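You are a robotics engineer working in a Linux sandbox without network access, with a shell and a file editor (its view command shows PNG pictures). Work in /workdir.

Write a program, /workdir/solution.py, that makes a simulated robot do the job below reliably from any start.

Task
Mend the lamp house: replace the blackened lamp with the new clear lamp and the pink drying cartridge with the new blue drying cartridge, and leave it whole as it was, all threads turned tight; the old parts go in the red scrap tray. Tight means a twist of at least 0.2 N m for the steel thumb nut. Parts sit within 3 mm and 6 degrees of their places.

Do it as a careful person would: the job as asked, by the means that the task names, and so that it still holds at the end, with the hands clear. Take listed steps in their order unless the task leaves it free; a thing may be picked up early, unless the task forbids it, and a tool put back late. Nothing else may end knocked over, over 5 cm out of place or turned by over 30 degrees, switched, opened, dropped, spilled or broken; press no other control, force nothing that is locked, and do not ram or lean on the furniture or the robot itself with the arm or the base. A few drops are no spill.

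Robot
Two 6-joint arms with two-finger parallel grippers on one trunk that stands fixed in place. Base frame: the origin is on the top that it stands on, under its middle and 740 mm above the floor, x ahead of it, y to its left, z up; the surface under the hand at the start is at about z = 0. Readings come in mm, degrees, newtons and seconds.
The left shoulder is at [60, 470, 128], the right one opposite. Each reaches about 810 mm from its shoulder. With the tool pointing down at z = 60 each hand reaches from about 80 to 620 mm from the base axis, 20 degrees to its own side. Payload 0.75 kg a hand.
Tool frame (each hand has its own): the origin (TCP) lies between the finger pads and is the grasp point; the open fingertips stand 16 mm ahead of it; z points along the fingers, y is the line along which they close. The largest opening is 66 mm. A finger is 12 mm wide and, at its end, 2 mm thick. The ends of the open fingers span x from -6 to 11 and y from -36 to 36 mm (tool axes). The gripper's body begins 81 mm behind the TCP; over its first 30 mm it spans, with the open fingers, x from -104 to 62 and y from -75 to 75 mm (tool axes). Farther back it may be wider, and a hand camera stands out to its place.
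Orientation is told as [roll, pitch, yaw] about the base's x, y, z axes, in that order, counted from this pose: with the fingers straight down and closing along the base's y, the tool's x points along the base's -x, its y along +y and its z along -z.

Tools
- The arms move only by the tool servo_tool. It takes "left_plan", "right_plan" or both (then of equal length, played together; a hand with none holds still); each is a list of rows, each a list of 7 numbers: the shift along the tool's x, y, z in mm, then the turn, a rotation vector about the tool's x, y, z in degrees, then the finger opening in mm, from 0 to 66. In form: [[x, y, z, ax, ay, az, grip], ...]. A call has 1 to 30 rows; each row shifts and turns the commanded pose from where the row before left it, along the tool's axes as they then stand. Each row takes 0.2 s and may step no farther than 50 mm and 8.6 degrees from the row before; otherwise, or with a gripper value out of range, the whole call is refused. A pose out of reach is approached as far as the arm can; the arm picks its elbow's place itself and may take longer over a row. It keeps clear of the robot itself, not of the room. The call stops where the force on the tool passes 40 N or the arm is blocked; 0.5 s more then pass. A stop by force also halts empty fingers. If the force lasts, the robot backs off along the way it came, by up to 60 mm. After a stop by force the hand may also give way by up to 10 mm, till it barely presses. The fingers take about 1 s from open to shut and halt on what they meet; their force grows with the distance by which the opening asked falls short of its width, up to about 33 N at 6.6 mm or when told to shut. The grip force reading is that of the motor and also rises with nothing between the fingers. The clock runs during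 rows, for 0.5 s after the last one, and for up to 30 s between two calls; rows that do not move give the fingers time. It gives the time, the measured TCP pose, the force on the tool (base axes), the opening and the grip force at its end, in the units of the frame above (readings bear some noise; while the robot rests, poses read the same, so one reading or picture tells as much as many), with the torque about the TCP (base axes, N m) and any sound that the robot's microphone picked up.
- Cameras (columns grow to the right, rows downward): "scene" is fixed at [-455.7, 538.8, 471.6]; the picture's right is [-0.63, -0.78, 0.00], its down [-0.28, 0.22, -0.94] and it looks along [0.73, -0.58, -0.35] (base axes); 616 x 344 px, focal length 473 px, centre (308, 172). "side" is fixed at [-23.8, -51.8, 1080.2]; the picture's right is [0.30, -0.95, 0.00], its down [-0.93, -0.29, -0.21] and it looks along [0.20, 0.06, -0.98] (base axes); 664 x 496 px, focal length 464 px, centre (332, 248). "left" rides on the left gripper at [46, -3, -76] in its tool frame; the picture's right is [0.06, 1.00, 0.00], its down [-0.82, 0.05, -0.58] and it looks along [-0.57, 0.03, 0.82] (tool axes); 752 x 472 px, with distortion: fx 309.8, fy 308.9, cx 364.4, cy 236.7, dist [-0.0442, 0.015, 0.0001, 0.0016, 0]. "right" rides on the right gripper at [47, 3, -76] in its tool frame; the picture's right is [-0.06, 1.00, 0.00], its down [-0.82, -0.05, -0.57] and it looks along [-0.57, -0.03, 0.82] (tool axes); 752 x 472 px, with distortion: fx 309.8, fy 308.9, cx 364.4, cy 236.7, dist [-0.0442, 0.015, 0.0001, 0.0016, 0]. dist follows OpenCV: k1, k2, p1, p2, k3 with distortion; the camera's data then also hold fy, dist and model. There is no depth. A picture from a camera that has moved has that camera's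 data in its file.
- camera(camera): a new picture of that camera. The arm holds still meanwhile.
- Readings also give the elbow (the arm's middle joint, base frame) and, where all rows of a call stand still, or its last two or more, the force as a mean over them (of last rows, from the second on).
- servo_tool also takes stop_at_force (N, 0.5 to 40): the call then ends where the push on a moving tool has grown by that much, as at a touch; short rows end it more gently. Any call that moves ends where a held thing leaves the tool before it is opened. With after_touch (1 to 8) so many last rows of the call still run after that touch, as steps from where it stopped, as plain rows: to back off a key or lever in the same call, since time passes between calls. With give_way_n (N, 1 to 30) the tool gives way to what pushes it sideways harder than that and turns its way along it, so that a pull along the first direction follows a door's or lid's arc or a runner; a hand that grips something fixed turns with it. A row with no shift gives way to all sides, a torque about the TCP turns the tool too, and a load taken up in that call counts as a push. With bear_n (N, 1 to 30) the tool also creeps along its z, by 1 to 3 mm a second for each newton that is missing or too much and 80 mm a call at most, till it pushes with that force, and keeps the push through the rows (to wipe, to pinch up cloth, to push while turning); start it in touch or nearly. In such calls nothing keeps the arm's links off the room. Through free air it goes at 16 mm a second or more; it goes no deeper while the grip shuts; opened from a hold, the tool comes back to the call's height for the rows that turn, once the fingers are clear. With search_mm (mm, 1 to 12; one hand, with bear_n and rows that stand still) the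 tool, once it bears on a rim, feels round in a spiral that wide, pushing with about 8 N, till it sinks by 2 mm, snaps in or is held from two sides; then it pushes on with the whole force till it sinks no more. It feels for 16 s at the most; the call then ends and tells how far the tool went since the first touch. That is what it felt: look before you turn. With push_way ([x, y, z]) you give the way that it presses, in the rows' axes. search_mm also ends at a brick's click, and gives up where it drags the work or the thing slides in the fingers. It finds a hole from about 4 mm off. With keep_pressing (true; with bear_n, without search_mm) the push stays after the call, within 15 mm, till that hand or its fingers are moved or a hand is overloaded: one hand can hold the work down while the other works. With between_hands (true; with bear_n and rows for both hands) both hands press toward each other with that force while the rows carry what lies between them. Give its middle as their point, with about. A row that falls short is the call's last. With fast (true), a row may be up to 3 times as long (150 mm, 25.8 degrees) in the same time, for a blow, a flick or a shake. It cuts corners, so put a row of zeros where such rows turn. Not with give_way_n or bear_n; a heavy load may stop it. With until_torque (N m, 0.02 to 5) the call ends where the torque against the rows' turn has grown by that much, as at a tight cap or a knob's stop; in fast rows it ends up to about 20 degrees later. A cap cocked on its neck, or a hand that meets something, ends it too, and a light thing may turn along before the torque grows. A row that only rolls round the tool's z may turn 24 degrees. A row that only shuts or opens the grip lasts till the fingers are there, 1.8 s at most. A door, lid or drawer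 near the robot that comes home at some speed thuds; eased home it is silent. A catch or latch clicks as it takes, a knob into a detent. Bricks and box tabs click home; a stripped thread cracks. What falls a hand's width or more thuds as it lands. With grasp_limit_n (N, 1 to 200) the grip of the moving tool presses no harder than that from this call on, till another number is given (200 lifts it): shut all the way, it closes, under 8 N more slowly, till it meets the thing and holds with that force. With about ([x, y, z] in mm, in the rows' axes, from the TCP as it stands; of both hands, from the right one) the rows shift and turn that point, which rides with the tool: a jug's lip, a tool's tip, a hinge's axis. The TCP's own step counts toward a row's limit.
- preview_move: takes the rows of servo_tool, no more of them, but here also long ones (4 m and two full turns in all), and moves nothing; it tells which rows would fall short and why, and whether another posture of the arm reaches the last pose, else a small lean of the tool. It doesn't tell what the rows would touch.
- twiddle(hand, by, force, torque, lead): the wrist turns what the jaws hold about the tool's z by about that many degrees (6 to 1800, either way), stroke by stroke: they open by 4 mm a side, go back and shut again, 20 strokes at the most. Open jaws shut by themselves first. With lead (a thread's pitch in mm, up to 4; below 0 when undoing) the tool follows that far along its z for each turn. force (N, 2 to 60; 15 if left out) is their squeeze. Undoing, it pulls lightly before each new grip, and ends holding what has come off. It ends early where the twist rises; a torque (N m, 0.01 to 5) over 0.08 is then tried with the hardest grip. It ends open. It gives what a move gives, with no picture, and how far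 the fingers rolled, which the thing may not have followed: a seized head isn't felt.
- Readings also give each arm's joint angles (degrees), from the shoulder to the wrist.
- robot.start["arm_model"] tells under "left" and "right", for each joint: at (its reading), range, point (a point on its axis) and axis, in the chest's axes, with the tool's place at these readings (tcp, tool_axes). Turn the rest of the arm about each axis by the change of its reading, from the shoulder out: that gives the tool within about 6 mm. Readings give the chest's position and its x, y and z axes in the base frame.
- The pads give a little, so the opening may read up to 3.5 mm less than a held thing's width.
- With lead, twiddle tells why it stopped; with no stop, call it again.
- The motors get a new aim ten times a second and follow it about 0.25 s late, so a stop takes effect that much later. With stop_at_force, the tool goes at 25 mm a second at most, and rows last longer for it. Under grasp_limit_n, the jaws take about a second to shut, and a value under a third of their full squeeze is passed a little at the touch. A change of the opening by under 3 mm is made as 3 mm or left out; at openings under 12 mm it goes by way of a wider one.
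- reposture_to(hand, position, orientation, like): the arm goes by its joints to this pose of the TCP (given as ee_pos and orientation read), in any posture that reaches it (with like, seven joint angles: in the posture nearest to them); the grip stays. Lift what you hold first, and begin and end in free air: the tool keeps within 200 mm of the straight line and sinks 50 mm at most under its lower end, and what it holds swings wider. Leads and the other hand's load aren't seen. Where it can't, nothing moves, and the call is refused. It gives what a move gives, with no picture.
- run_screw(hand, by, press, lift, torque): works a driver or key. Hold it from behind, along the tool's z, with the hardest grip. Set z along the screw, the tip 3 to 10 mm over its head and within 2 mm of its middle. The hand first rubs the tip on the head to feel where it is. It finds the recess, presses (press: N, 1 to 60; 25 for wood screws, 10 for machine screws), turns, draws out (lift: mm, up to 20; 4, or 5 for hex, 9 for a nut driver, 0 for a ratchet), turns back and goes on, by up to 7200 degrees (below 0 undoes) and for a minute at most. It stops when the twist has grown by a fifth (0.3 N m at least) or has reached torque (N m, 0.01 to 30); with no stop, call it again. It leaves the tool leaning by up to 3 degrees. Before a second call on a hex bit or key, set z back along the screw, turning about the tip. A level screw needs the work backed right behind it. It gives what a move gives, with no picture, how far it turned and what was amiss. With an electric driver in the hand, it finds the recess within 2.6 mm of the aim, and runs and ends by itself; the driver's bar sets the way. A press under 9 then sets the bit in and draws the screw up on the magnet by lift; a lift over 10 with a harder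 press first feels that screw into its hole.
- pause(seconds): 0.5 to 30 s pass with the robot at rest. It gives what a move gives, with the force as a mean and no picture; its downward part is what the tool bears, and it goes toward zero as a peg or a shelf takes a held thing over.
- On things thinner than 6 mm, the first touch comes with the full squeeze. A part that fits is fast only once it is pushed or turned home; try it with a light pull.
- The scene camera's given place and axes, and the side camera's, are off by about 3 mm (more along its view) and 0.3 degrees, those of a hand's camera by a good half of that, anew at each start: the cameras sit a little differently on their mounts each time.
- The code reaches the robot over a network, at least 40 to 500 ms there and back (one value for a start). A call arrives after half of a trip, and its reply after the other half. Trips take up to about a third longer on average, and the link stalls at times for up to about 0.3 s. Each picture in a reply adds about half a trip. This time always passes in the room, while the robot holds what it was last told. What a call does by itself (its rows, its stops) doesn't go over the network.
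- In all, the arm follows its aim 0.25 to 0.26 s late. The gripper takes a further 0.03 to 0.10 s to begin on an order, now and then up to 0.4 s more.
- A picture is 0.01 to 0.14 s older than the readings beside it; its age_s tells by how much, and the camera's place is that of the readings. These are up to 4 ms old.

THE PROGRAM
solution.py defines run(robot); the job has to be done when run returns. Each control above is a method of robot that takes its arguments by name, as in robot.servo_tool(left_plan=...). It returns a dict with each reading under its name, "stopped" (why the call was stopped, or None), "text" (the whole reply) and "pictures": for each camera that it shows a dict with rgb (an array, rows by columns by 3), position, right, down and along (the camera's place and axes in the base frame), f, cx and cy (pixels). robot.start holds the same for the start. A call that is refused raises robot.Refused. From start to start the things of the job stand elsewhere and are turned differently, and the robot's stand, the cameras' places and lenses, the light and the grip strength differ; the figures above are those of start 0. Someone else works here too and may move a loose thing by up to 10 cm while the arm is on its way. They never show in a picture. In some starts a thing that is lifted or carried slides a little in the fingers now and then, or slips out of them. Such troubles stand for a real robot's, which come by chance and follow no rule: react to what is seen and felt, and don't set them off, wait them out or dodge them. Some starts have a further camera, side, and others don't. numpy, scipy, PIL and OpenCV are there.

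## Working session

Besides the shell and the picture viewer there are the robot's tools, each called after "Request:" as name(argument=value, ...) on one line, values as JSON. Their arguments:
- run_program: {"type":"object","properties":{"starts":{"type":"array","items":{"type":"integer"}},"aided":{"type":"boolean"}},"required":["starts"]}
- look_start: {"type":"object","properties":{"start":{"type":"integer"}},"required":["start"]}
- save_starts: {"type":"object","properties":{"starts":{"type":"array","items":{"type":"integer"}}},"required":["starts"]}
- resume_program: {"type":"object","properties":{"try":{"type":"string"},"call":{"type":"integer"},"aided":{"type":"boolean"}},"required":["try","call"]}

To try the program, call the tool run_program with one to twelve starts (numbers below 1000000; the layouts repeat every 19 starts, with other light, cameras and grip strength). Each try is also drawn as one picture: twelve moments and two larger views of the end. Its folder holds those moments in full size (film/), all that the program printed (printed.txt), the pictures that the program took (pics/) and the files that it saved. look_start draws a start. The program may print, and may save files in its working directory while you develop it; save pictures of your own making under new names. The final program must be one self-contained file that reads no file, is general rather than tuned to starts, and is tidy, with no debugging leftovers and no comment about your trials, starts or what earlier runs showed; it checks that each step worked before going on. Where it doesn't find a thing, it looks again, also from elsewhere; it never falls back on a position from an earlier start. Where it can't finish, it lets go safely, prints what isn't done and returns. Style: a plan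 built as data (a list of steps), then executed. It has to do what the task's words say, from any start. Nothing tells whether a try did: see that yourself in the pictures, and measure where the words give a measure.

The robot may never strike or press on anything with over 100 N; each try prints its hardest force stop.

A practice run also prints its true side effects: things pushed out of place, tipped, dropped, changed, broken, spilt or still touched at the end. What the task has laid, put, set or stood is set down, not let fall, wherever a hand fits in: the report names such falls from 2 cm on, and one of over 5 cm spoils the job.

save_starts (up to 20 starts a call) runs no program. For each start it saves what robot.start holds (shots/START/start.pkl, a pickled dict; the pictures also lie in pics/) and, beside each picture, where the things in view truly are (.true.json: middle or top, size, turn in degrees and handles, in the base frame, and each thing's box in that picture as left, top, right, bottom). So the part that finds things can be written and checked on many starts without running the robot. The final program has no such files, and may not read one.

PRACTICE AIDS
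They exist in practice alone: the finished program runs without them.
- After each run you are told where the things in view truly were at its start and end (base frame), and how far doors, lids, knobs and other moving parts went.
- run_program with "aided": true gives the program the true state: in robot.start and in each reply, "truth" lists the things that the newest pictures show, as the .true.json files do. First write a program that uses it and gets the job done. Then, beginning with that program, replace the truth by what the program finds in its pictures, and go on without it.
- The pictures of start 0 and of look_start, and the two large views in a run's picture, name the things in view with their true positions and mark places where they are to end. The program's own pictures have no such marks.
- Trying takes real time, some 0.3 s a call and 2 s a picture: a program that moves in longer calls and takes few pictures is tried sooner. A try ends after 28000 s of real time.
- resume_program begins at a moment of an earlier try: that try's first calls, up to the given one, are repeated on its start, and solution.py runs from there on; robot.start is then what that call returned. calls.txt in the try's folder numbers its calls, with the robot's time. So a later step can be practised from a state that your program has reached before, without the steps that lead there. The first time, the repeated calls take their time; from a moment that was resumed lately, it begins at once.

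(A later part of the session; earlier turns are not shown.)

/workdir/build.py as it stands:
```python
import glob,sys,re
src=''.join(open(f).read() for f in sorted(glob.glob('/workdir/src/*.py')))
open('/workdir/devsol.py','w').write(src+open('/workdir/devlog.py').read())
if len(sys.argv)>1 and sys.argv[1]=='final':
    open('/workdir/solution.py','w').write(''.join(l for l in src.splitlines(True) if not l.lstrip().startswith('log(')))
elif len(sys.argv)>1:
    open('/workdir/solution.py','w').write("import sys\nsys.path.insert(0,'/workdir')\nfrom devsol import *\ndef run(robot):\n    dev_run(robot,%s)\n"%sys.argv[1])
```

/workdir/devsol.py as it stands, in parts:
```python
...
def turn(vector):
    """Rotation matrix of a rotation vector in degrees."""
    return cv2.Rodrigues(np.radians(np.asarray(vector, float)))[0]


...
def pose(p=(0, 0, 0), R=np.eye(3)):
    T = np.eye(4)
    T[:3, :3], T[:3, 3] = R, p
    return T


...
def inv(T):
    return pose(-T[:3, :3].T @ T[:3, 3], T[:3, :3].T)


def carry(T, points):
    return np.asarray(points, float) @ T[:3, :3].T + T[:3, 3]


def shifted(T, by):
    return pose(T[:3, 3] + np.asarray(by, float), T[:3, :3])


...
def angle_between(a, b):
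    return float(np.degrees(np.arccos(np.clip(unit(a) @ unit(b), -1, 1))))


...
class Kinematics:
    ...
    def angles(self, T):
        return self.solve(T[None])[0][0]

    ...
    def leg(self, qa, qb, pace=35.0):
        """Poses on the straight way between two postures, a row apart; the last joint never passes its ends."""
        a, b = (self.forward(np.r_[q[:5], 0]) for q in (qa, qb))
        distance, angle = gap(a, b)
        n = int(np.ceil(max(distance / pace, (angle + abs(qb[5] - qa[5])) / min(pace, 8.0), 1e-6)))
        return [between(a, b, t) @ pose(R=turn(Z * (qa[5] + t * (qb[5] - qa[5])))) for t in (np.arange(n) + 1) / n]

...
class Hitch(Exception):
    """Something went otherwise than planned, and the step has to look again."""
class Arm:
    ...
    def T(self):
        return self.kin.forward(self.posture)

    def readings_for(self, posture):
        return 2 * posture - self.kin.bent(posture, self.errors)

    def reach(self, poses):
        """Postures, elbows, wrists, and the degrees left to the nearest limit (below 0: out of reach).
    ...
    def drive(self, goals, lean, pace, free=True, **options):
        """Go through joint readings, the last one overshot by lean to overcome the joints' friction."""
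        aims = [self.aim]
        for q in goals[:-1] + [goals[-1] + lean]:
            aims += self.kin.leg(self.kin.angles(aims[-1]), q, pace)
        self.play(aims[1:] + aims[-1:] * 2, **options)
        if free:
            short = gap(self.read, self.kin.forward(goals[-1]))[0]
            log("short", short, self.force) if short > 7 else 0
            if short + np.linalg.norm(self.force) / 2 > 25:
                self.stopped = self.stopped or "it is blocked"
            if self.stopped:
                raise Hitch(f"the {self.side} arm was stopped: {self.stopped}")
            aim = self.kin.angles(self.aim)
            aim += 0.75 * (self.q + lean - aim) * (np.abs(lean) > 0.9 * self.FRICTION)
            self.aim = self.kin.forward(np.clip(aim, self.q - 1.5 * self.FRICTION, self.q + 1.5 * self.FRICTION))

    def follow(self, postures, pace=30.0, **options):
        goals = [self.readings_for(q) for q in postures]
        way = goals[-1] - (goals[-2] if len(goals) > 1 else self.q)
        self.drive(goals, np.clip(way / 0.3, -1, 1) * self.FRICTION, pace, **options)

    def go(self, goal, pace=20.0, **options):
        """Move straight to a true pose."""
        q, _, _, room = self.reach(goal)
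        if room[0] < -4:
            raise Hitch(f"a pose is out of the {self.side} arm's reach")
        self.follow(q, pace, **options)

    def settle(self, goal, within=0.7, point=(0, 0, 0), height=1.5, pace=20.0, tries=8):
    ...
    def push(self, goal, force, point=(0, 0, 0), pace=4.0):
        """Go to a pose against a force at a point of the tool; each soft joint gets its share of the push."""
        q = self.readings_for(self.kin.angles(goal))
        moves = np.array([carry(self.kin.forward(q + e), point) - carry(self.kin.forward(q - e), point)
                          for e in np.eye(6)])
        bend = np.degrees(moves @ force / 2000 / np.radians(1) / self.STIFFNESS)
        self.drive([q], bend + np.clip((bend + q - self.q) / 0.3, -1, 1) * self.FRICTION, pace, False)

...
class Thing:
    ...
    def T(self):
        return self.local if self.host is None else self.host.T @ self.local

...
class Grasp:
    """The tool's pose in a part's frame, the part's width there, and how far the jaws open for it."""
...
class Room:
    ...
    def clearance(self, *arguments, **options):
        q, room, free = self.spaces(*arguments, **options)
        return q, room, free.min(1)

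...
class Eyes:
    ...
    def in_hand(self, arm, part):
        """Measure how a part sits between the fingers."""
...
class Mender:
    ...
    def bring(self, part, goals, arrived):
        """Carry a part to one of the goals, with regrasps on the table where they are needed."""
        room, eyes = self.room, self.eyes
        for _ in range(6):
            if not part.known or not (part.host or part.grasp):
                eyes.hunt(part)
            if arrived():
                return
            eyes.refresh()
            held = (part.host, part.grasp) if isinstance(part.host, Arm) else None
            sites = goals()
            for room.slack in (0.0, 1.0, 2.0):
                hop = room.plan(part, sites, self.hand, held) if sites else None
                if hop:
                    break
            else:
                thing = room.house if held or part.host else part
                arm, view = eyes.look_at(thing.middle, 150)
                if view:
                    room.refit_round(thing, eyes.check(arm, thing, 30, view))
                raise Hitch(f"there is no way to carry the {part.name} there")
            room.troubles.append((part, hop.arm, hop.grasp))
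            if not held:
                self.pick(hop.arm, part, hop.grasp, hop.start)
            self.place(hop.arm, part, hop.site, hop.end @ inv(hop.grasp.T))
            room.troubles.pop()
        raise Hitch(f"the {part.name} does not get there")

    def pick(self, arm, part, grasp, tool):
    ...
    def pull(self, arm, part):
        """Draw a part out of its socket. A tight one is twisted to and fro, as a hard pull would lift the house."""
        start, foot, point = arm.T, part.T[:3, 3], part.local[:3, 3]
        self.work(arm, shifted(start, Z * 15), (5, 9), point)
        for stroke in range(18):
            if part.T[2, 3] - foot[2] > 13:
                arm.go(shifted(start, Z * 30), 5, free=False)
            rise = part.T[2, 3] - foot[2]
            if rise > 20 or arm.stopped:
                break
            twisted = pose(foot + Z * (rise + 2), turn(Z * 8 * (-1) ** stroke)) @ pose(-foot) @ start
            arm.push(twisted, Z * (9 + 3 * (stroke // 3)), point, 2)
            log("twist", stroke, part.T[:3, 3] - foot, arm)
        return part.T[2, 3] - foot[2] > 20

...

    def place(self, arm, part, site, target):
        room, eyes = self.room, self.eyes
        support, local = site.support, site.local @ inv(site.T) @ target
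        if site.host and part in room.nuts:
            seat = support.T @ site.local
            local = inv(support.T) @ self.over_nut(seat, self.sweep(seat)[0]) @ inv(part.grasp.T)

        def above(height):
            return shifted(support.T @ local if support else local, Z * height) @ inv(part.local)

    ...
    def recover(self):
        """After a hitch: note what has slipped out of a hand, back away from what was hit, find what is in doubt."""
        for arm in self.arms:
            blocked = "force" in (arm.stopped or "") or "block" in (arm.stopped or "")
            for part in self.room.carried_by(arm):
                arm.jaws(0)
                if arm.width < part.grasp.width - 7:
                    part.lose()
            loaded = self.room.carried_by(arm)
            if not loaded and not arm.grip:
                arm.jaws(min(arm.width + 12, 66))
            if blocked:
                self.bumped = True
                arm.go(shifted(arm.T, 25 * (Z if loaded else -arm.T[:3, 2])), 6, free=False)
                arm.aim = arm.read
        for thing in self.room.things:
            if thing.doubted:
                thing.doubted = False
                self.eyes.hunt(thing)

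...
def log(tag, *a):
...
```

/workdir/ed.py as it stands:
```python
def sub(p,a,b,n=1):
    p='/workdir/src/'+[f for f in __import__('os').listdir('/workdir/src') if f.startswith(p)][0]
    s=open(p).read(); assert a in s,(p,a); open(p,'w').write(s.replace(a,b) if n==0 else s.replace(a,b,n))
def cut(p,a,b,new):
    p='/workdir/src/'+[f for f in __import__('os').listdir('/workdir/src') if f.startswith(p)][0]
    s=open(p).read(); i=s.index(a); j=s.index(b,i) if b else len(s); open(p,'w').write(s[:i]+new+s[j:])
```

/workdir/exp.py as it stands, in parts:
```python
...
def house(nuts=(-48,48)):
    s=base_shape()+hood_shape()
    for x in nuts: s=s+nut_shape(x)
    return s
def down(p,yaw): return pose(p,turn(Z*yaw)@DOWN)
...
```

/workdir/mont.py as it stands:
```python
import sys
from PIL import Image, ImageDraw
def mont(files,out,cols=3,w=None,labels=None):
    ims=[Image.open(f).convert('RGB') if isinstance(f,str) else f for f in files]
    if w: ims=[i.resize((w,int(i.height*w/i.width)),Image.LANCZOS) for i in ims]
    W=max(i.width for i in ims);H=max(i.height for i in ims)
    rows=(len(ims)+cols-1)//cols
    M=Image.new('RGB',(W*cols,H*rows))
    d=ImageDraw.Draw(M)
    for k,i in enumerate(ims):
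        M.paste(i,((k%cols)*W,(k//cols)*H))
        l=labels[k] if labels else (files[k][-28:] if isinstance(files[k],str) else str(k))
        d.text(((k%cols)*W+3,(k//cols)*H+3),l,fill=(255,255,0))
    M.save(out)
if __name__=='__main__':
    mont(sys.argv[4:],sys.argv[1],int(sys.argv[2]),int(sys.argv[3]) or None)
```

```bash
cd /workdir && python3 - <<'E'
from ed import *
sub('c','''            aims += self.kin.leg(self.kin.angles(aims[-1]), q, pace)
''','''            aims += self.kin.leg(self.kin.angles(aims[-1]), np.clip(q, *self.kin.range.T), pace)
''')
sub('c','''    def go(self, goal, pace=20.0, **options):
        """Move straight to a true pose."""
        q, _, _, room = self.reach(goal)
        if room[0] < -4:
            raise Hitch(f"a pose is out of the {self.side} arm's reach")
        self.follow(q, pace, **options)
''','''    def gets_to(self, goal):
        """Whether a straight move leads to a pose, with no joint past its end or going the long way round."""
        q, _, _, room = self.reach(goal)
        return room[0] > -4 and np.abs(q - self.posture).max() < 180

    def go(self, goal, pace=20.0, **options):
        """Move straight to a true pose."""
        if not self.gets_to(goal):
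            raise Hitch(f"a pose is out of the {self.side} arm's reach")
        self.follow([self.kin.angles(goal)], pace, **options)
''')
sub('c','''        q = self.readings_for(self.kin.angles(goal))
        moves =''','''        q = self.readings_for(self.kin.angles(goal))
        q += 360 * np.round((self.q - q) / 360)
        moves =''')
sub('g','''            twisted = pose(foot + Z * (rise + 2), turn(Z * 8 * (-1) ** stroke)) @ pose(-foot) @ start
            arm.push(twisted, Z * (9 + 3 * (stroke // 3)), point, 2)
''','''            for angle in (8, 4, 0):
                twisted = pose(foot + Z * (rise + 2), turn(Z * angle * (-1) ** stroke)) @ pose(-foot) @ start
                if arm.gets_to(twisted):
                    break
            arm.push(twisted, Z * (9 + 3 * (stroke // 3)), point, 2)
''')
sub('g','''            if not held:
                self.pick(hop.arm, part, hop.grasp, hop.start)
            self.place(hop.arm, part, hop.site, hop.end @ inv(hop.grasp.T))
''','''            if held:
                eyes.in_hand(hop.arm, part)
            else:
                self.pick(hop.arm, part, hop.grasp, hop.start)
            self.place(hop.arm, part, hop.site, self.target(hop, part))
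''')
sub('g','''    def place(self, arm, part, site, target):
''','''    def target(self, hop, part):
        """The pose in which a part is to be set down. If it has turned further between the fingers than the hand
        can make up for, it is set down as it hangs, and not on the lamp house."""
        arm, grasp, site = hop.arm, hop.grasp, hop.site
        meant, hanging = hop.end @ inv(grasp.T), hop.end @ part.local
        tools = [shifted(meant, Z * height) @ inv(part.local) for height in (0, site.lift)]
        _, room, free = self.room.clearance(arm, tools, arm.width, without=[part])
        if angle_between(hanging[:3, 2], meant[:3, 2]) < 12 or min(*room, *free) > 0:
            return meant
        log("askew", part.name, angle_between(hanging[:3, 2], meant[:3, 2]), room, free)
        if site.host:
            part.grasp = Grasp(grasp.T, grasp.width, grasp.opening - grasp.width, Grasp.AWKWARD)
            raise Hitch(f"the {part.name} has turned in the hand")
        return shifted(hanging, Z * max(site.floor - carry(hanging, part.corners)[:, 2].min(), 0))

    def place(self, arm, part, site, target):
''')
sub('g','''            if blocked:
                self.bumped = True
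                arm.go(shifted(arm.T, 25 * (Z if loaded else -arm.T[:3, 2])), 6, free=False)
                arm.aim = arm.read
''','''            self.bumped |= blocked
            if blocked or self.room.clearance(arm, [arm.T], arm.width, *loaded)[2][0] < -4:
                arm.push(shifted(arm.T, 25 * (Z if loaded else -arm.T[:3, 2])), 0 * Z, pace=6)
                arm.aim = arm.read
''')
E
python3 build.py "" && python3 -c "import devsol" && P=runs/067_start137; cat $P/printed.txt; ls $P/pics/*.png | xargs -n1 basename | awk -F_ '$1>=440 && $1<=580' | tr '\n' ' '
```

```text
fit the blue cartridge: the blue cartridge is not home
The lamp house is mended.
441_right.png 442_scene.png 443_side.png 446_right.png 450_right.png 455_right.png 458_right.png 462_right.png 466_right.png 471_right.png 482_right.png 487_left.png 492_left.png 504_left.png 508_left.png 516_scene.png 517_side.png 520_left.png 524_left.png 528_left.png 531_left.png 535_left.png 537_left.png 556_left.png 557_scene.png 558_side.png 561_left.png 565_left.png 567_left.png 570_left.png 573_left.png 576_left.png 
```

```bash
cd /workdir && P=runs/067_start137/pics; python3 mont.py v/b.png 3 500 $P/466_right.png $P/471_right.png $P/482_right.png $P/492_left.png $P/504_left.png $P/508_left.png $P/516_scene.png $P/535_left.png $P/556_left.png; sed -n 440,530p runs/067_start137/calls.txt | awk '{printf "%s:%s%s ", $1,$2,substr($4,1,1)} END{print ""}'
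```

```text
440:993.1s 441:993.6c 442:1001.5s 443:1003.8s 444:1008.8s 445:1011.0s 446:1011.4c 447:1014.3s 448:1015.9s 449:1017.4s 450:1019.0s 451:1019.5c 452:1022.2s 453:1023.8s 454:1025.8s 455:1027.5s 456:1029.5s 457:1031.1s 458:1034.4s 459:1036.8s 460:1039.1s 461:1040.8s 462:1041.2c 463:1044.1s 464:1045.7s 465:1047.2s 466:1047.6c 467:1050.3s 468:1052.0s 469:1053.9s 470:1055.7s 471:1057.6s 472:1060.7s 473:1063.1s 474:1063.5c 475:1064.1c 476:1071.6s 477:1073.5s 478:1073.9c 479:1075.8s 480:1077.6s 481:1079.2s 482:1079.6c 483:1082.1s 484:1083.7s 485:1085.2s 486:1085.7c 487:1088.0s 488:1090.3s 489:1090.7c 490:1098.3s 491:1102.0s 492:1104.0s 493:1104.4c 494:1107.4s 495:1107.9c 496:1111.6s 497:1113.1s 498:1114.8s 499:1116.4s 500:1118.0s 501:1119.5s 502:1121.0s 503:1123.2s 504:1124.8s 505:1126.4s 506:1127.9s 507:1129.5s 508:1131.0s 509:1133.2s 510:1135.1s 511:1136.9s 512:1139.6s 513:1140.1c 514:1141.0c 515:1141.6c 516:1147.1s 517:1149.1s 518:1149.5c 519:1151.4s 520:1152.9s 521:1154.5s 522:1154.9c 523:1157.4s 524:1157.8c 525:1160.2s 526:1162.5s 527:1162.9c 528:1169.4s 529:1171.3s 530:1171.8c 
```

View /workdir/v/b.png

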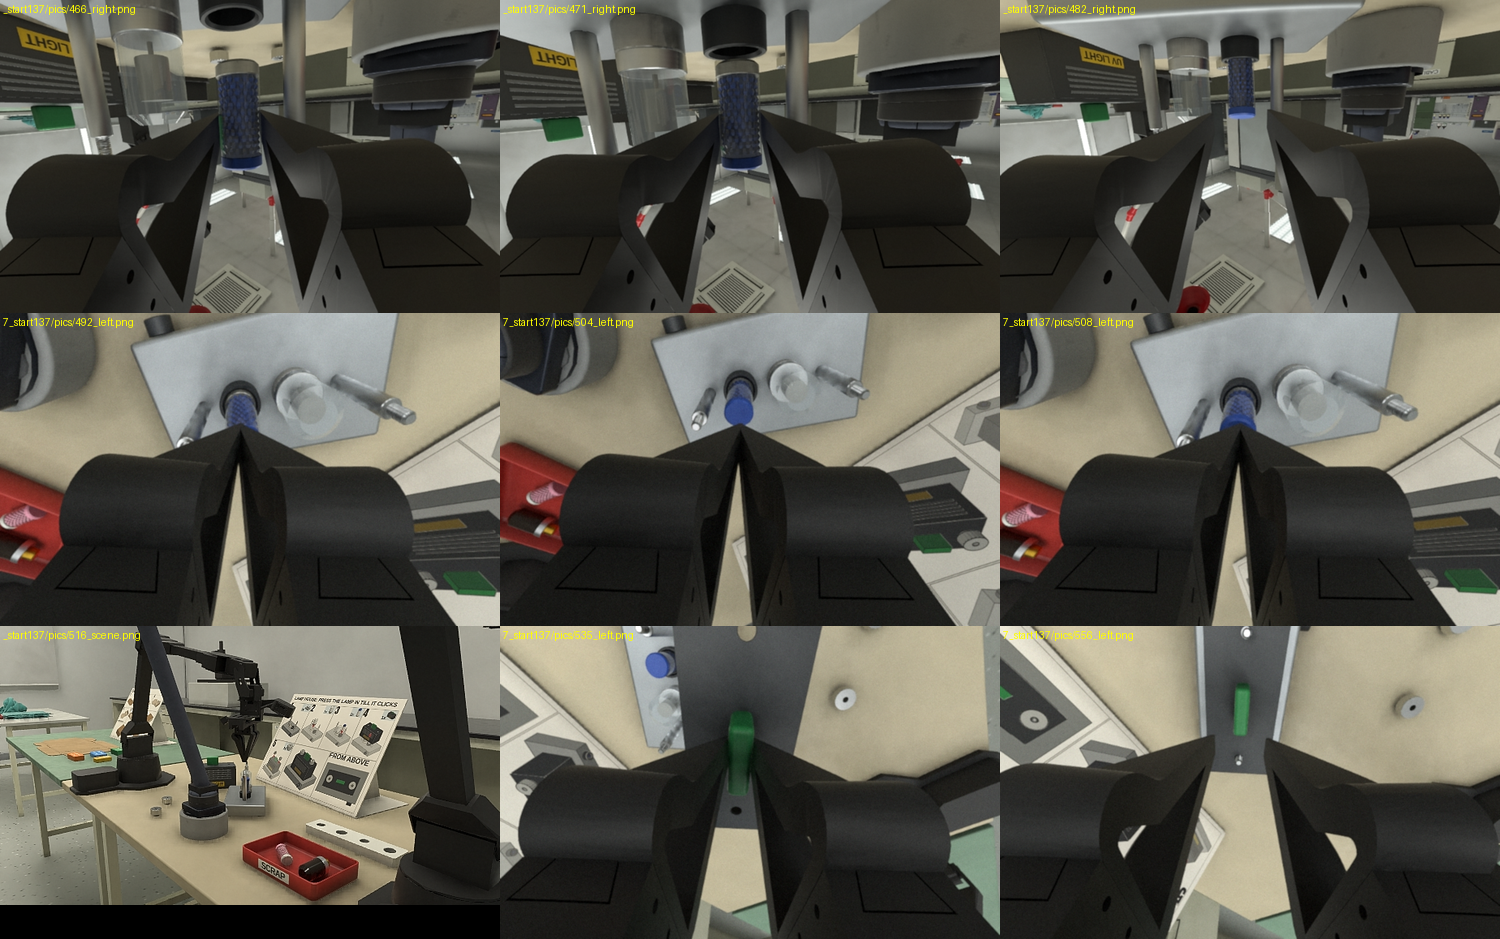

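Request:
run_program(starts=[135,147,148,149,150,151,152,153,154,155,156,157], aided=true)

```text
start 135: the program ran to its end; ended at 1349 s after 706 calls; force stops 0; side effects: none; picture: runs/068_start135/film.png
truly, at the start (base frame, mm): lamp house base middle [127.0, 194.0, 52.0], turned -101.0 degrees; lamp hood middle [131.0, 193.0, 75.0], turned -101.0 degrees; blue drying cartridge middle [107.0, 38.0, 10.0], turned -1.0 degrees; clear lamp middle [90.0, -118.0, 14.0], turned -124.0 degrees; steel thumb nut middle [140.0, 240.0, 104.0], turned -101.0 degrees; steel thumb nut middle [123.0, 146.0, 104.0], turned -101.0 degrees; lamp scrap top [30.0, -240.0, 4.0], turned -90.0 degrees; spares holder middle [180.0, -240.0, 10.0], turned -90.0 degrees; leaflet middle [378.0, -68.0, 133.0], turned -88.0 degrees; leaflet middle [389.0, -890.0, 133.0], turned -90.0 degrees
truly, at the end (base frame, mm): lamp house base middle [123.0, 196.0, 52.0], turned -102.0 degrees; lamp hood middle [128.0, 195.0, 75.0], turned -102.0 degrees; steel thumb nut middle [118.0, 148.0, 104.0], turned 72.0 degrees; steel thumb nut middle [138.0, 242.0, 104.0], turned -39.0 degrees; blackened lamp middle [7.0, -221.0, 18.0], turned 140.0 degrees; pink drying cartridge middle [10.0, -293.0, 14.0], turned -61.0 degrees; lamp scrap top [30.0, -240.0, 4.0], turned -90.0 degrees; spares holder middle [180.0, -240.0, 10.0], turned -90.0 degrees; red scrap tray middle [30.0, -240.0, 15.0], turned -90.0 degrees
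put on the hood: the hood has moved
DONE
calls 706 wall 1582 cpu 132

start 147: the program ran to its end; ended at 1337 s after 748 calls; force stops 0; side effects: none; picture: runs/068_start147/film.png
truly, at the start (base frame, mm): lamp house base middle [81.0, 188.0, 52.0], turned -19.0 degrees; lamp hood middle [82.0, 193.0, 75.0], turned -19.0 degrees; blue drying cartridge middle [172.0, -78.0, 10.0], turned 97.0 degrees; clear lamp middle [234.0, -24.0, 14.0], turned 80.0 degrees; steel thumb nut middle [37.0, 209.0, 104.0], turned -19.0 degrees; steel thumb nut middle [128.0, 177.0, 104.0], turned -19.0 degrees; lamp scrap top [30.0, -240.0, 4.0], turned -90.0 degrees; spares holder middle [180.0, -240.0, 10.0], turned -90.0 degrees; leaflet middle [431.0, 13.0, 133.0], turned -84.0 degrees; leaflet middle [389.0, -890.0, 133.0], turned -90.0 degrees
truly, at the end (base frame, mm): lamp house base middle [83.0, 191.0, 52.0], turned -19.0 degrees; lamp hood middle [85.0, 195.0, 75.0], turned -20.0 degrees; steel thumb nut middle [39.0, 212.0, 104.0], turned 45.0 degrees; steel thumb nut middle [130.0, 180.0, 104.0], turned -156.0 degrees; blackened lamp middle [2.0, -194.0, 18.0], turned -35.0 degrees; pink drying cartridge middle [35.0, -275.0, 14.0], turned 1.0 degrees; lamp scrap top [30.0, -239.0, 4.0], turned -90.0 degrees; spares holder middle [180.0, -240.0, 10.0], turned -90.0 degrees; red scrap tray middle [30.0, -239.0, 15.0], turned -90.0 degrees
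DONE
calls 748 wall 1580 cpu 129

start 148: the program ran to its end; ended at 1367 s after 754 calls; force stops 0; side effects: none; picture: runs/068_start148/film.png
truly, at the start (base frame, mm): lamp house base middle [152.0, 45.0, 52.0], turned -75.0 degrees; lamp hood middle [157.0, 46.0, 75.0], turned -75.0 degrees; blue drying cartridge middle [118.0, -113.0, 10.0], turned -4.0 degrees; clear lamp middle [361.0, -214.0, 14.0], turned -57.0 degrees; steel thumb nut middle [145.0, 93.0, 104.0], turned -75.0 degrees; steel thumb nut middle [169.0, 0.0, 104.0], turned -75.0 degrees; lamp scrap top [80.0, -240.0, 4.0], turned -90.0 degrees; leaflet middle [448.0, 81.0, 133.0], turned -74.0 degrees; spares holder middle [230.0, -240.0, 10.0], turned -90.0 degrees; red scrap tray middle [80.0, -240.0, 15.0], turned -90.0 degrees
truly, at the end (base frame, mm): lamp house base middle [148.0, 44.0, 52.0], turned -68.0 degrees; lamp hood middle [152.0, 46.0, 75.0], turned -68.0 degrees; steel thumb nut middle [134.0, 90.0, 104.0], turned 34.0 degrees; steel thumb nut middle [170.0, 1.0, 104.0], turned -56.0 degrees; blackened lamp middle [73.0, -273.0, 18.0], turned 98.0 degrees; pink drying cartridge middle [81.0, -202.0, 14.0], turned 90.0 degrees; lamp scrap top [80.0, -240.0, 4.0], turned -90.0 degrees; spares holder middle [230.0, -240.0, 10.0], turned -90.0 degrees; red scrap tray middle [80.0, -240.0, 15.0], turned -90.0 degrees
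put on the hood: the hood has moved
DONE
calls 754 wall 1599 cpu 121

start 149: the program ran to its end; ended at 1534 s after 757 calls; force stops 0; side effects: none; picture: runs/068_start149/film.png
truly, at the start (base frame, mm): lamp house base middle [140.0, 56.0, 52.0], turned -83.0 degrees; lamp hood middle [145.0, 56.0, 75.0], turned -83.0 degrees; blue drying cartridge middle [125.0, -90.0, 10.0], turned -146.0 degrees; clear lamp middle [238.0, -306.0, 14.0], turned -166.0 degrees; steel thumb nut middle [139.0, 104.0, 104.0], turned -83.0 degrees; steel thumb nut middle [151.0, 9.0, 104.0], turned -83.0 degrees; lamp scrap top [30.0, -240.0, 4.0], turned -90.0 degrees; leaflet middle [392.0, 37.0, 133.0], turned -104.0 degrees; spares holder middle [180.0, -240.0, 10.0], turned -90.0 degrees; red scrap tray middle [30.0, -240.0, 15.0], turned -90.0 degrees
truly, at the end (base frame, mm): lamp house base middle [140.0, 57.0, 52.0], turned -83.0 degrees; lamp hood middle [145.0, 58.0, 75.0], turned -83.0 degrees; steel thumb nut middle [139.0, 106.0, 104.0], turned -1.0 degrees; steel thumb nut middle [151.0, 10.0, 104.0], turned -3.0 degrees; blackened lamp middle [25.0, -197.0, 18.0], turned 99.0 degrees; pink drying cartridge middle [13.0, -299.0, 14.0], turned -60.0 degrees; lamp scrap top [28.0, -237.0, 4.0], turned -90.0 degrees; spares holder middle [180.0, -240.0, 10.0], turned -90.0 degrees; red scrap tray middle [28.0, -237.0, 15.0], turned -90.0 degrees
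DONE
calls 757 wall 1702 cpu 122

start 150: the program ran to its end; ended at 997 s after 439 calls; force stops 0; side effects: none; picture: runs/068_start150/film.png
truly, at the start (base frame, mm): lamp house base middle [142.0, 55.0, 52.0], turned -100.0 degrees; lamp hood middle [147.0, 54.0, 75.0], turned -100.0 degrees; blue drying cartridge middle [275.0, -144.0, 10.0], turned 106.0 degrees; clear lamp middle [262.0, -52.0, 14.0], turned 1.0 degrees; steel thumb nut middle [155.0, 101.0, 104.0], turned -100.0 degrees; steel thumb nut middle [138.0, 7.0, 104.0], turned -100.0 degrees; lamp scrap top [30.0, -240.0, 4.0], turned -90.0 degrees; leaflet middle [413.0, 112.0, 133.0], turned -88.0 degrees; spares holder middle [180.0, -240.0, 10.0], turned -90.0 degrees; red scrap tray middle [30.0, -240.0, 15.0], turned -90.0 degrees
truly, at the end (base frame, mm): lamp house base middle [142.0, 56.0, 52.0], turned -100.0 degrees; lamp hood middle [176.0, 270.0, 45.0], turned -59.0 degrees; blue drying cartridge middle [275.0, -144.0, 10.0], turned 106.0 degrees; clear lamp middle [55.0, 270.0, 14.0], turned -128.0 degrees; steel thumb nut middle [26.0, 120.0, 9.0], turned -125.0 degrees; steel thumb nut middle [26.0, 210.0, 9.0], turned -170.0 degrees; blackened lamp middle [14.0, -223.0, 18.0], turned 153.0 degrees; pink drying cartridge middle [143.0, 34.0, 54.0], turned -100.0 degrees; lamp scrap top [30.0, -240.0, 4.0], turned -90.0 degrees; spares holder middle [180.0, -240.0, 10.0], turned -90.0 degrees; leaflet middle [413.0, 112.0, 133.0], turned -88.0 degrees; red scrap tray middle [30.0, -240.0, 15.0], turned -90.0 degrees
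fit the clear lamp: the left arm was stopped: it is blocked
fit the clear lamp: the left arm was stopped: it is blocked
fit the clear lamp: the left arm was stopped: it is blocked
fit the clear lamp: the left arm was stopped: it is blocked
fit the clear lamp: the left arm was stopped: it is blocked
fit the clear lamp: the left arm was stopped: it is blocked
fit the clear lamp: the left arm was stopped: it is blocked
fit the clear lamp: the left arm was stopped: it is blocked
FAILED 10 fit the clear lamp
calls 439 wall 1111 cpu 124

start 151: the program ran to its end; ended at 1443 s after 440 calls; force stops 0; side effects: none; picture: runs/068_start151/film.png
truly, at the start (base frame, mm): lamp house base middle [136.0, 196.0, 52.0], turned -44.0 degrees; lamp hood middle [139.0, 199.0, 75.0], turned -44.0 degrees; blue drying cartridge middle [70.0, -67.0, 10.0], turned 89.0 degrees; clear lamp middle [291.0, -225.0, 14.0], turned -87.0 degrees; steel thumb nut middle [105.0, 233.0, 104.0], turned -44.0 degrees; steel thumb nut middle [174.0, 166.0, 104.0], turned -44.0 degrees; lamp scrap top [30.0, -240.0, 4.0], turned -90.0 degrees; leaflet middle [405.0, 114.0, 133.0], turned -84.0 degrees; spares holder middle [180.0, -240.0, 10.0], turned -90.0 degrees; leaflet middle [389.0, -890.0, 133.0], turned -90.0 degrees
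truly, at the end (base frame, mm): lamp house base middle [136.0, 197.0, 52.0], turned -44.0 degrees; lamp hood middle [140.0, 201.0, 75.0], turned -44.0 degrees; blue drying cartridge middle [70.0, -67.0, 10.0], turned 89.0 degrees; clear lamp middle [291.0, -225.0, 14.0], turned -87.0 degrees; steel thumb nut middle [-24.0, 242.0, 9.0], turned -91.0 degrees; steel thumb nut middle [4.0, 59.0, 9.0], turned 130.0 degrees; lamp scrap top [30.0, -240.0, 4.0], turned -90.0 degrees; spares holder middle [180.0, -240.0, 10.0], turned -90.0 degrees; red scrap tray middle [30.0, -240.0, 15.0], turned -90.0 degrees
take off a thumb nut: the left arm was stopped: stopped in row 17 (left hand): the held thing left the tool; the commanded pose is now the measured one
take off a thumb nut: the thumb nut is not where it was
take off a thumb nut: the thumb nut is not to be seen
take off a thumb nut: the thumb nut is not to be seen
take off a thumb nut: there is no way to carry the thumb nut there
take off a thumb nut: there is no way to carry the thumb nut there
take off a thumb nut: the thumb nut is not where it was
take off a thumb nut: the thumb nut is not to be seen
FAILED 6 take off a thumb nut
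calls 440 wall 1727 cpu 482

start 152: the program ran to its end; ended at 1367 s after 735 calls; force stops 0; side effects: none; picture: runs/068_start152/film.png
truly, at the start (base frame, mm): lamp house base middle [140.0, 173.0, 52.0], turned -88.0 degrees; lamp hood middle [145.0, 173.0, 75.0], turned -88.0 degrees; blue drying cartridge middle [168.0, -30.0, 10.0], turned 14.0 degrees; clear lamp middle [237.0, -293.0, 14.0], turned 1.0 degrees; steel thumb nut middle [144.0, 221.0, 104.0], turned -88.0 degrees; steel thumb nut middle [147.0, 125.0, 104.0], turned -88.0 degrees; lamp scrap top [30.0, -240.0, 4.0], turned -90.0 degrees; spares holder middle [189.0, -295.0, 10.0], turned -63.0 degrees; leaflet middle [405.0, 113.0, 133.0], turned -78.0 degrees; leaflet middle [389.0, -890.0, 133.0], turned -90.0 degrees
truly, at the end (base frame, mm): lamp house base middle [138.0, 173.0, 52.0], turned -89.0 degrees; lamp hood middle [143.0, 172.0, 75.0], turned -89.0 degrees; steel thumb nut middle [145.0, 125.0, 104.0], turned 24.0 degrees; steel thumb nut middle [142.0, 221.0, 104.0], turned 35.0 degrees; blackened lamp middle [51.0, -207.0, 18.0], turned -39.0 degrees; pink drying cartridge middle [12.0, -295.0, 14.0], turned -60.0 degrees; lamp scrap top [30.0, -240.0, 4.0], turned -90.0 degrees; spares holder middle [187.0, -296.0, 10.0], turned -64.0 degrees; leaflet middle [405.0, 113.0, 133.0], turned -78.0 degrees; red scrap tray middle [30.0, -240.0, 15.0], turned -90.0 degrees
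DONE
calls 735 wall 1617 cpu 129

start 153: the program ran to its end; ended at 1474 s after 736 calls; force stops 0; side effects: none; picture: runs/068_start153/film.png
truly, at the start (base frame, mm): lamp house base middle [185.0, 109.0, 52.0], turned -24.0 degrees; lamp hood middle [188.0, 114.0, 75.0], turned -24.0 degrees; blue drying cartridge middle [63.0, -77.0, 10.0], turned -68.0 degrees; clear lamp middle [159.0, -95.0, 14.0], turned 153.0 degrees; steel thumb nut middle [144.0, 133.0, 104.0], turned -24.0 degrees; steel thumb nut middle [231.0, 95.0, 104.0], turned -24.0 degrees; lamp scrap top [80.0, -240.0, 4.0], turned -90.0 degrees; leaflet middle [437.0, -71.0, 133.0], turned -88.0 degrees; spares holder middle [230.0, -240.0, 10.0], turned -90.0 degrees; red scrap tray middle [80.0, -240.0, 15.0], turned -90.0 degrees
truly, at the end (base frame, mm): lamp house base middle [187.0, 119.0, 52.0], turned -22.0 degrees; lamp hood middle [189.0, 124.0, 75.0], turned -22.0 degrees; steel thumb nut middle [144.0, 141.0, 104.0], turned 120.0 degrees; steel thumb nut middle [233.0, 106.0, 104.0], turned 149.0 degrees; blackened lamp middle [83.0, -205.0, 18.0], turned 9.0 degrees; pink drying cartridge middle [80.0, -276.0, 14.0], turned 0.0 degrees; lamp scrap top [80.0, -240.0, 4.0], turned -90.0 degrees; spares holder middle [230.0, -240.0, 10.0], turned -90.0 degrees; red scrap tray middle [80.0, -240.0, 15.0], turned -90.0 degrees
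DONE
calls 736 wall 1677 cpu 130

start 154: the program ran to its end; ended at 1334 s after 720 calls; force stops 0; side effects: none; picture: runs/068_start154/film.png
truly, at the start (base frame, mm): lamp house base middle [127.0, 194.0, 52.0], turned -101.0 degrees; lamp hood middle [131.0, 193.0, 75.0], turned -101.0 degrees; blue drying cartridge middle [107.0, 38.0, 10.0], turned -1.0 degrees; clear lamp middle [90.0, -118.0, 14.0], turned -124.0 degrees; steel thumb nut middle [140.0, 240.0, 104.0], turned -101.0 degrees; steel thumb nut middle [123.0, 146.0, 104.0], turned -101.0 degrees; lamp scrap top [30.0, -240.0, 4.0], turned -90.0 degrees; spares holder middle [180.0, -240.0, 10.0], turned -90.0 degrees; leaflet middle [378.0, -68.0, 133.0], turned -88.0 degrees; leaflet middle [389.0, -890.0, 133.0], turned -90.0 degrees
truly, at the end (base frame, mm): lamp house base middle [125.0, 195.0, 52.0], turned -101.0 degrees; lamp hood middle [130.0, 193.0, 75.0], turned -102.0 degrees; steel thumb nut middle [121.0, 147.0, 104.0], turned 72.0 degrees; steel thumb nut middle [140.0, 241.0, 104.0], turned -46.0 degrees; blackened lamp middle [9.0, -222.0, 18.0], turned 140.0 degrees; pink drying cartridge middle [7.0, -291.0, 14.0], turned 118.0 degrees; lamp scrap top [30.0, -243.0, 4.0], turned -90.0 degrees; spares holder middle [180.0, -240.0, 10.0], turned -90.0 degrees; red scrap tray middle [30.0, -243.0, 15.0], turned -90.0 degrees
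DONE
calls 720 wall 1578 cpu 129

start 155: the program ran to its end; ended at 1251 s after 693 calls; force stops 0; side effects: none; picture: runs/068_start155/film.png
truly, at the start (base frame, mm): lamp house base middle [175.0, 71.0, 52.0], turned -64.0 degrees; lamp hood middle [180.0, 73.0, 75.0], turned -64.0 degrees; blue drying cartridge middle [257.0, -110.0, 10.0], turned 161.0 degrees; clear lamp middle [175.0, -81.0, 14.0], turned 24.0 degrees; steel thumb nut middle [159.0, 117.0, 104.0], turned -64.0 degrees; steel thumb nut middle [201.0, 30.0, 104.0], turned -64.0 degrees; lamp scrap top [30.0, -240.0, 4.0], turned -90.0 degrees; leaflet middle [404.0, 73.0, 133.0], turned -89.0 degrees; spares holder middle [180.0, -240.0, 10.0], turned -90.0 degrees; red scrap tray middle [30.0, -240.0, 15.0], turned -90.0 degrees
truly, at the end (base frame, mm): lamp house base middle [174.0, 73.0, 52.0], turned -65.0 degrees; lamp hood middle [178.0, 74.0, 75.0], turned -65.0 degrees; steel thumb nut middle [158.0, 118.0, 104.0], turned 62.0 degrees; steel thumb nut middle [199.0, 31.0, 104.0], turned 62.0 degrees; blackened lamp middle [28.0, -279.0, 18.0], turned -99.0 degrees; pink drying cartridge middle [30.0, -205.0, 14.0], turned -90.0 degrees; lamp scrap top [30.0, -240.0, 4.0], turned -90.0 degrees; spares holder middle [180.0, -240.0, 10.0], turned -90.0 degrees; red scrap tray middle [30.0, -240.0, 15.0], turned -90.0 degrees
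DONE
calls 693 wall 1496 cpu 121

start 156: the program ran to its end; ended at 1571 s after 773 calls; force stops 0; side effects: none; picture: runs/068_start156/film.png
truly, at the start (base frame, mm): lamp house base middle [169.0, 72.0, 52.0], turned -130.0 degrees; lamp hood middle [173.0, 68.0, 75.0], turned -130.0 degrees; blue drying cartridge middle [177.0, -67.0, 10.0], turned 171.0 degrees; clear lamp middle [243.0, -100.0, 14.0], turned 44.0 degrees; steel thumb nut middle [204.0, 105.0, 104.0], turned -130.0 degrees; steel thumb nut middle [142.0, 32.0, 104.0], turned -130.0 degrees; lamp scrap top [30.0, -240.0, 4.0], turned -90.0 degrees; leaflet middle [423.0, 37.0, 133.0], turned -97.0 degrees; spares holder middle [180.0, -240.0, 10.0], turned -90.0 degrees; red scrap tray middle [30.0, -240.0, 15.0], turned -90.0 degrees
truly, at the end (base frame, mm): lamp house base middle [167.0, 74.0, 52.0], turned -131.0 degrees; lamp hood middle [171.0, 70.0, 75.0], turned -132.0 degrees; steel thumb nut middle [139.0, 35.0, 104.0], turned -95.0 degrees; steel thumb nut middle [202.0, 107.0, 104.0], turned -41.0 degrees; blackened lamp middle [28.0, -273.0, 18.0], turned 98.0 degrees; pink drying cartridge middle [29.0, -202.0, 14.0], turned -90.0 degrees; lamp scrap top [30.0, -240.0, 4.0], turned -90.0 degrees; spares holder middle [180.0, -240.0, 10.0], turned -90.0 degrees; red scrap tray middle [30.0, -240.0, 15.0], turned -90.0 degrees
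put on and tighten a thumb nut: the thumb nut has moved
DONE
calls 773 wall 1717 cpu 120

start 157: the program ran to its end; ended at 1361 s after 749 calls; force stops 0; side effects: none; picture: runs/068_start157/film.png
truly, at the start (base frame, mm): lamp house base middle [167.0, 101.0, 52.0], turned -129.0 degrees; lamp hood middle [170.0, 98.0, 75.0], turned -129.0 degrees; blue drying cartridge middle [127.0, -155.0, 10.0], turned 87.0 degrees; clear lamp middle [276.0, -67.0, 14.0], turned 124.0 degrees; steel thumb nut middle [201.0, 135.0, 104.0], turned -129.0 degrees; steel thumb nut middle [141.0, 60.0, 104.0], turned -129.0 degrees; lamp scrap top [30.0, -240.0, 4.0], turned -90.0 degrees; leaflet middle [431.0, -30.0, 133.0], turned -87.0 degrees; spares holder middle [180.0, -240.0, 10.0], turned -90.0 degrees; red scrap tray middle [30.0, -240.0, 15.0], turned -90.0 degrees
truly, at the end (base frame, mm): lamp house base middle [161.0, 106.0, 52.0], turned -133.0 degrees; lamp hood middle [164.0, 103.0, 75.0], turned -133.0 degrees; steel thumb nut middle [132.0, 68.0, 104.0], turned -38.0 degrees; steel thumb nut middle [197.0, 138.0, 104.0], turned -164.0 degrees; blackened lamp middle [29.0, -208.0, 18.0], turned -99.0 degrees; pink drying cartridge middle [32.0, -275.0, 14.0], turned -180.0 degrees; lamp scrap top [30.0, -240.0, 4.0], turned -90.0 degrees; spares holder middle [180.0, -240.0, 10.0], turned -90.0 degrees; red scrap tray middle [30.0, -240.0, 15.0], turned -90.0 degrees
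DONE
calls 749 wall 1623 cpu 130
```

```bash
cd /workdir; cat nl.sh lg.sh; L=runs/068_start150/log.txt; n=$(grep -n "STEP 10" $L | cut -d: -f1); tail -n +$n $L | cut -c1-210 | head -90
```

```text
# nl.sh run fromstep : nut strokes with the house place
d=runs/$1; sed -n "/STEP ${2:-14}/,\$p" $d/log.txt | grep "stroke\|tug\|HITCH\|refit lamp\|STEP\|searched" | sed 's/refit lamp house fit/H/; s/  */ /g; s/\[ /[/g; s/^\[\([0-9]*\)|[0-9]*\]/\1/; s/ p\[[^]]*\]//; s/M\[.*, /M/' | awk '/ H /{h=$0; sub(/.*@/,"@",h); next} {print $0, h; h=""}' | cut -c1-100
# lg.sh [run] [width] [from line pattern]: log without routine refits
d=${1:-$(ls -d runs/* | tail -1)}; [ -d "$d" ] || d=$(ls -d runs/$d*)
grep -v "refit .* fit 0.[6-9]\|refit .* fit 1.00\| miss " $d/log.txt | sed 's/array//; s/  */ /g' | cut -c1-${2:-160}
[299|338] STEP 10 fit the clear lamp cpu 79 wall 863
[301|340] search clear lamp 1 [262.6 -52.7 281. ] 1.42
[306|345] refit clear lamp fit 0.66/240 [-1.2 -1.   0.5] [-4.   0.1 -0. ] @[258.4 -25.3  13.3] T:err[ 1.  -0.9 -0.7] tilt 89.9/92
[306|345] search clear lamp 0 [  99.2 -179.4  325.1] 0.19
[306|345] search clear lamp 1 [263.5 -50.6 284.2] 0.83
[306|345] refit clear lamp fit 0.66/242 [-1.2 -1.3  2.2] [-4.8  0.1 -0. ] @[258.4 -25.3  13.3] T:err[ 1.  -0.9 -0.7] tilt 89.9/92
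[306|345] search clear lamp 2 [259.8 -36.1 322.8] 0.60
[306|345] refit clear lamp fit 0.33/71 [-8.2 -8.2  0.6] [0.1 0.1 0. ] @[261.4 -47.6  55.4] T:err[-0.7  4.4 13.4] tilt 179.8/92
[308|347] plan clear lamp left g90 c0.6->[ 84. 256.  14.] 14.92
[310|347] short 11.33 [-4.1  8.7 -0.7]
[312|351] refit clear lamp fit 0.69/200 [-1.   0.3  1.3] [-0.3  0.   0. ] @[258.3 -26.6  13.5] T:err[ 0.8 -2.3 -0.4] tilt 90.0/92
[312|351] refit blue cartridge fit 0.89/127 [-1.   2.5  0.6] [ 1.3 -0.2 -0. ] @[ 268.3 -123.7    8.9] T:err[-0.2 -2.8 -1.2] tilt 90.2/90
[312|351] approach 13.60 13.50
[316|355] refit clear lamp fit 0.74/210 [-0.5  0.1 -0.2] [-0.1  0.  -0. ] @[258.2 -26.5  14. ] T:err[ 0.6 -2.1  0. ] tilt 90.0/92
[321|360] refit clear lamp fit 0.76/214 [ 0.4 -0.1 -0.4] [-0.  -0.7 -0. ] @[258.2 -26.1  14.9] T:err[ 0.6 -1.8  0.6] tilt 90.7/92
[321|360] miss [-0.4  0.3  1.6]
[322|360] grip clear lamp 26.20
[323|360] short 7.77 [ 0.5 -1.5 -4.2]
[324|363] in hand clear lamp fit 0.89/220 [-0.1 -0.1  0.7] [-0.1  0.1  0. ] @[258.2 -25.6  54.1] T:err[ 0.6 -1.2  0.6] tilt 91.1/92
[327|367] in hand clear lamp fit 0.82/203 [-0. -0. -0.] [-0. -0.  0.] @[ 83.2 256.5  59.6] T:err[4.  0.5 0.5] tilt 90.2/91
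[329|367] work 1.50 16.81 p[ 50.6 274.9  35.8] w26.2 F[-0.7 -0.5  1.7] M[0.09, -0.04, -0.06] 
[330|367] work 1.50 10.54 p[ 50.7 274.8  29.5] w26.2 F[ 0.2 -0.3  2.4] M[0.13, -0.03, -0.08] 
[331|367] work 1.50 4.38 p[ 50.7 275.6  23.4] w26.2 F[-0.5  0.2  2.2] M[0.07, -0.05, 0.01] 
[332|367] work 1.50 0.35 p[ 50.7 275.   19.3] w26.2 F[-0.9 -0.2  7.3] M[0.06, -0.18, 0.03] 
[332|367] set down clear lamp 0.41 p[ 50.7 275.   19.3] w26.2 F[-0.9 -0.2  7.3] M[0.06, -0.18, 0.03] 
[337|377] refit clear lamp fit 0.78/225 [-0.9  0.4  0.9] [-0.   0.2 -0. ] @[ 82.7 256.8  13.6] T:err[ 3.4  0.8 -0.3] tilt 89.8/92
[339|379] plan clear lamp left g38 c0.9->[151.  71.  32.]H 4.57
[343|383] refit clear lamp fit 0.69/221 [ 1.3 -1.9 -1.4] [-1.1 -0.3  0. ] @[ 83.  254.4  15.8] T:err[ 4.  -1.1  1.7] tilt 90.3/92
[343|383] refit hood fit 0.89/149 [3.4 1.7 1.2] [-0.4 -0.1 -0.7] @[183.3 267.6   1.2] T:err[ 7.5 -2.1  1.2] tilt 0.5/0
[343|383] refit thumb nut fit 0.70/130 [3.2 1.8 0.9] [ 0. -0. -0.] @[ 31.7 207.3   0.9] T:err[ 5.7 -2.7  0.4] tilt 0.0/0
[343|383] approach 11.41 12.45
[348|383] short 19.74 [-1.7 -1.4 -1.9]
[349|383] short 19.78 [-3.  -1.3 -1.2]
[350|383] short 19.71 [-1.4 -1.8 -0.6]
[351|383] short 19.83 [-2.1 -2.  -2.1]
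[352|383] short 36.82 [-1.4  0.4  3. ]
[352|383] HITCH the left arm was stopped: it is blocked
[355|395] plan clear lamp left g38 c0.9->[151.  71.  32.]H 8.50
[356|395] short 8.61 [-1.7  0.9  2.8]
[357|397] refit clear lamp fit 0.72/231 [ 1.2 -0.7  0.4] [-0.1 -0.4  0. ] @[ 82.3 254.   15.7] T:err[ 3.4 -1.4  1.6] tilt 90.4/92
[357|397] refit hood fit 0.87/145 [ 0.2 -0.   0.4] [-0.5  0.  -0.3] @[183.4 267.4   0.4] T:err[ 7.7 -2.4  0.4] tilt 0.5/0
[357|397] refit thumb nut fit 0.68/126 [ 0.8 -0.2  0.7] [-0.  -0.1 -0. ] @[ 31.5 206.5   0.7] T:err[ 5.5 -3.5  0.2] tilt 0.1/0
[357|397] approach 11.41 12.33
[358|397] short 7.31 [-1.1  0.8  3.1]
[359|397] short 7.17 [-1.7  0.1  1.3]
[360|397] short 7.11 [-1.4  0.9  2.5]
[362|397] short 26.71 [-2.4  0.2  1.8]
[362|397] HITCH the left arm was stopped: it is blocked
[365|405] plan clear lamp left g38 c0.9->[151.  71.  32.]H 12.51
[367|407] refit clear lamp fit 0.73/232 [ 1.3  0.2 -0.8] [-0.1 -0.3  0. ] @[ 83.  253.8  15.8] T:err[ 4.2 -1.6  1.6] tilt 90.3/92
[367|407] refit hood fit 0.92/152 [0.5 0.3 1.1] [-0.3 -0.2  0.1] @[183.9 267.1   1.1] T:err[ 8.  -2.6  1.1] tilt 0.4/0
[367|407] refit thumb nut fit 0.60/113 [0.3 0.9 0.7] [ 0.  -0.1 -0. ] @[ 32.3 206.3   0.7] T:err[ 6.3 -3.7  0.2] tilt 0.1/0
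[367|407] approach 11.43 12.38
[370|407] short 7.01 [-2.6  0.4  0.7]
[372|407] short 25.81 [-1.1  0.2  1.2]
[372|407] HITCH the left arm was stopped: it is blocked
[375|415] plan clear lamp left g46 c0.0->[151.  71.  32.]H 12.81
[379|419] refit clear lamp fit 0.72/245 [0.9 1.2 0.5] [ 1.2  0.2 -0. ] @[ 83.2 255.   15.4] T:err[ 4.1 -0.9  1.5] tilt 89.8/92
[379|419] refit hood fit 1.00/49 [-2.1 -1.2 -0.3] [-0.  -0.   0.8] @[181.8 268.3  -0.3] T:err[ 5.8 -1.7 -0.3] tilt 0.0/0
[379|419] refit thumb nut fit 0.90/142 [-1.9 -1.2 -0.3] [ 0.1 -0.4 -0. ] @[ 30.2 208.4  -0.3] T:err[ 4.2 -1.6 -0.8] tilt 0.4/0
[379|419] approach 17.76 14.94
[382|419] short 21.89 [-1.5 -0.4  3.2]
[383|419] short 21.73 [-0.2  0.8  3.7]
[384|419] short 21.67 [-1.6  0.4  3.3]
[385|419] short 21.42 [-1.1  0.7  2.1]
[386|426] refit clear lamp fit 0.69/235 [0.8 0.  0.1] [ 0.   0.1 -0. ] @[ 83.2 255.1  15.3] T:err[ 4.  -0.8  1.3] tilt 89.9/92
[387|426] short 45.10 [-1.2 -0.1  3. ]
[387|426] HITCH the left arm was stopped: it is blocked
[390|430] plan clear lamp left g55 c0.3->[151.  71.  32.]H 13.06
[392|432] refit clear lamp fit 0.71/244 [ 0.5  0.1 -0.1] [0.  0.1 0. ] @[ 83.3 255.2  15. ] T:err[ 4.1 -0.7  1. ] tilt 89.9/92
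[392|432] refit hood fit 1.00/27 [-2.6 -1.3 -0.3] [-0. -0.  1.] @[181.5 268.7  -0.3] T:err[ 5.5 -1.3 -0.3] tilt 0.0/0
[392|432] refit thumb nut fit 0.87/137 [-0.6 -0.3 -0. ] [ 0.1 -0.3 -0. ] @[ 29.9 209.1  -0. ] T:err[ 3.9 -0.9 -0.5] tilt 0.3/0
[392|432] approach 17.69 14.09
[398|438] refit clear lamp fit 0.70/245 [0.4 0.4 0.1] [ 0.2 -0.2 -0. ] @[ 83.5 255.6  14.9] T:err[ 4.2 -0.4  0.8] tilt 90.2/92
[399|438] short 26.86 [ 0.6 -1.   2. ]
[399|438] HITCH the left arm was stopped: it is blocked
[402|442] plan clear lamp left g38 c0.9->[151.  71.  32.]H 16.53
[406|446] refit clear lamp fit 0.74/237 [ 1.2 -1.3 -0.1] [-1.2 -0.4  0. ] @[ 82.9 254.4  15.7] T:err[ 4.  -1.1  1.5] tilt 90.4/92
[406|446] refit hood fit 0.91/151 [-0.9 -0.1  1.1] [-0.5 -0.2  0. ] @[183.3 267.8   1.1] T:err[ 7.6 -1.9  1.1] tilt 0.5/0
[406|446] refit thumb nut fit 0.65/121 [2.2 2.2 0.7] [-0. -0. -0.] @[ 32.1 206.9   0.7] T:err[ 6.1 -3.1  0.2] tilt 0.0/0
[406|446] approach 11.31 12.21
[408|446] short 21.53 [-0.1 -1.1  1.5]
[409|446] short 21.24 [-2.6 -1.1  0.9]
[410|446] short 21.16 [-2.  -0.5  1.6]
[411|446] short 20.89 [-2.2 -0.9  1.8]
[412|446] short 37.02 [-1.8 -0.4  0.4]
[412|446] HITCH the left arm was stopped: it is blocked
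[415|455] plan clear lamp left g46 c0.0->[151.  71.  32.]H 16.80
[418|458] refit clear lamp fit 0.72/244 [0.9 1.  0.3] [ 0.9  0.2 -0. ] @[ 83.2 255.3  15.4] T:err[ 4.  -0.5  1.5] tilt 89.8/92
[418|458] refit hood fit 1.00/44 [-1.7 -1.  -0.2] [-0.  -0.   0.9] @[181.6 268.9  -0.2] T:err[ 5.6 -1.1 -0.2] tilt 0.0/0
```

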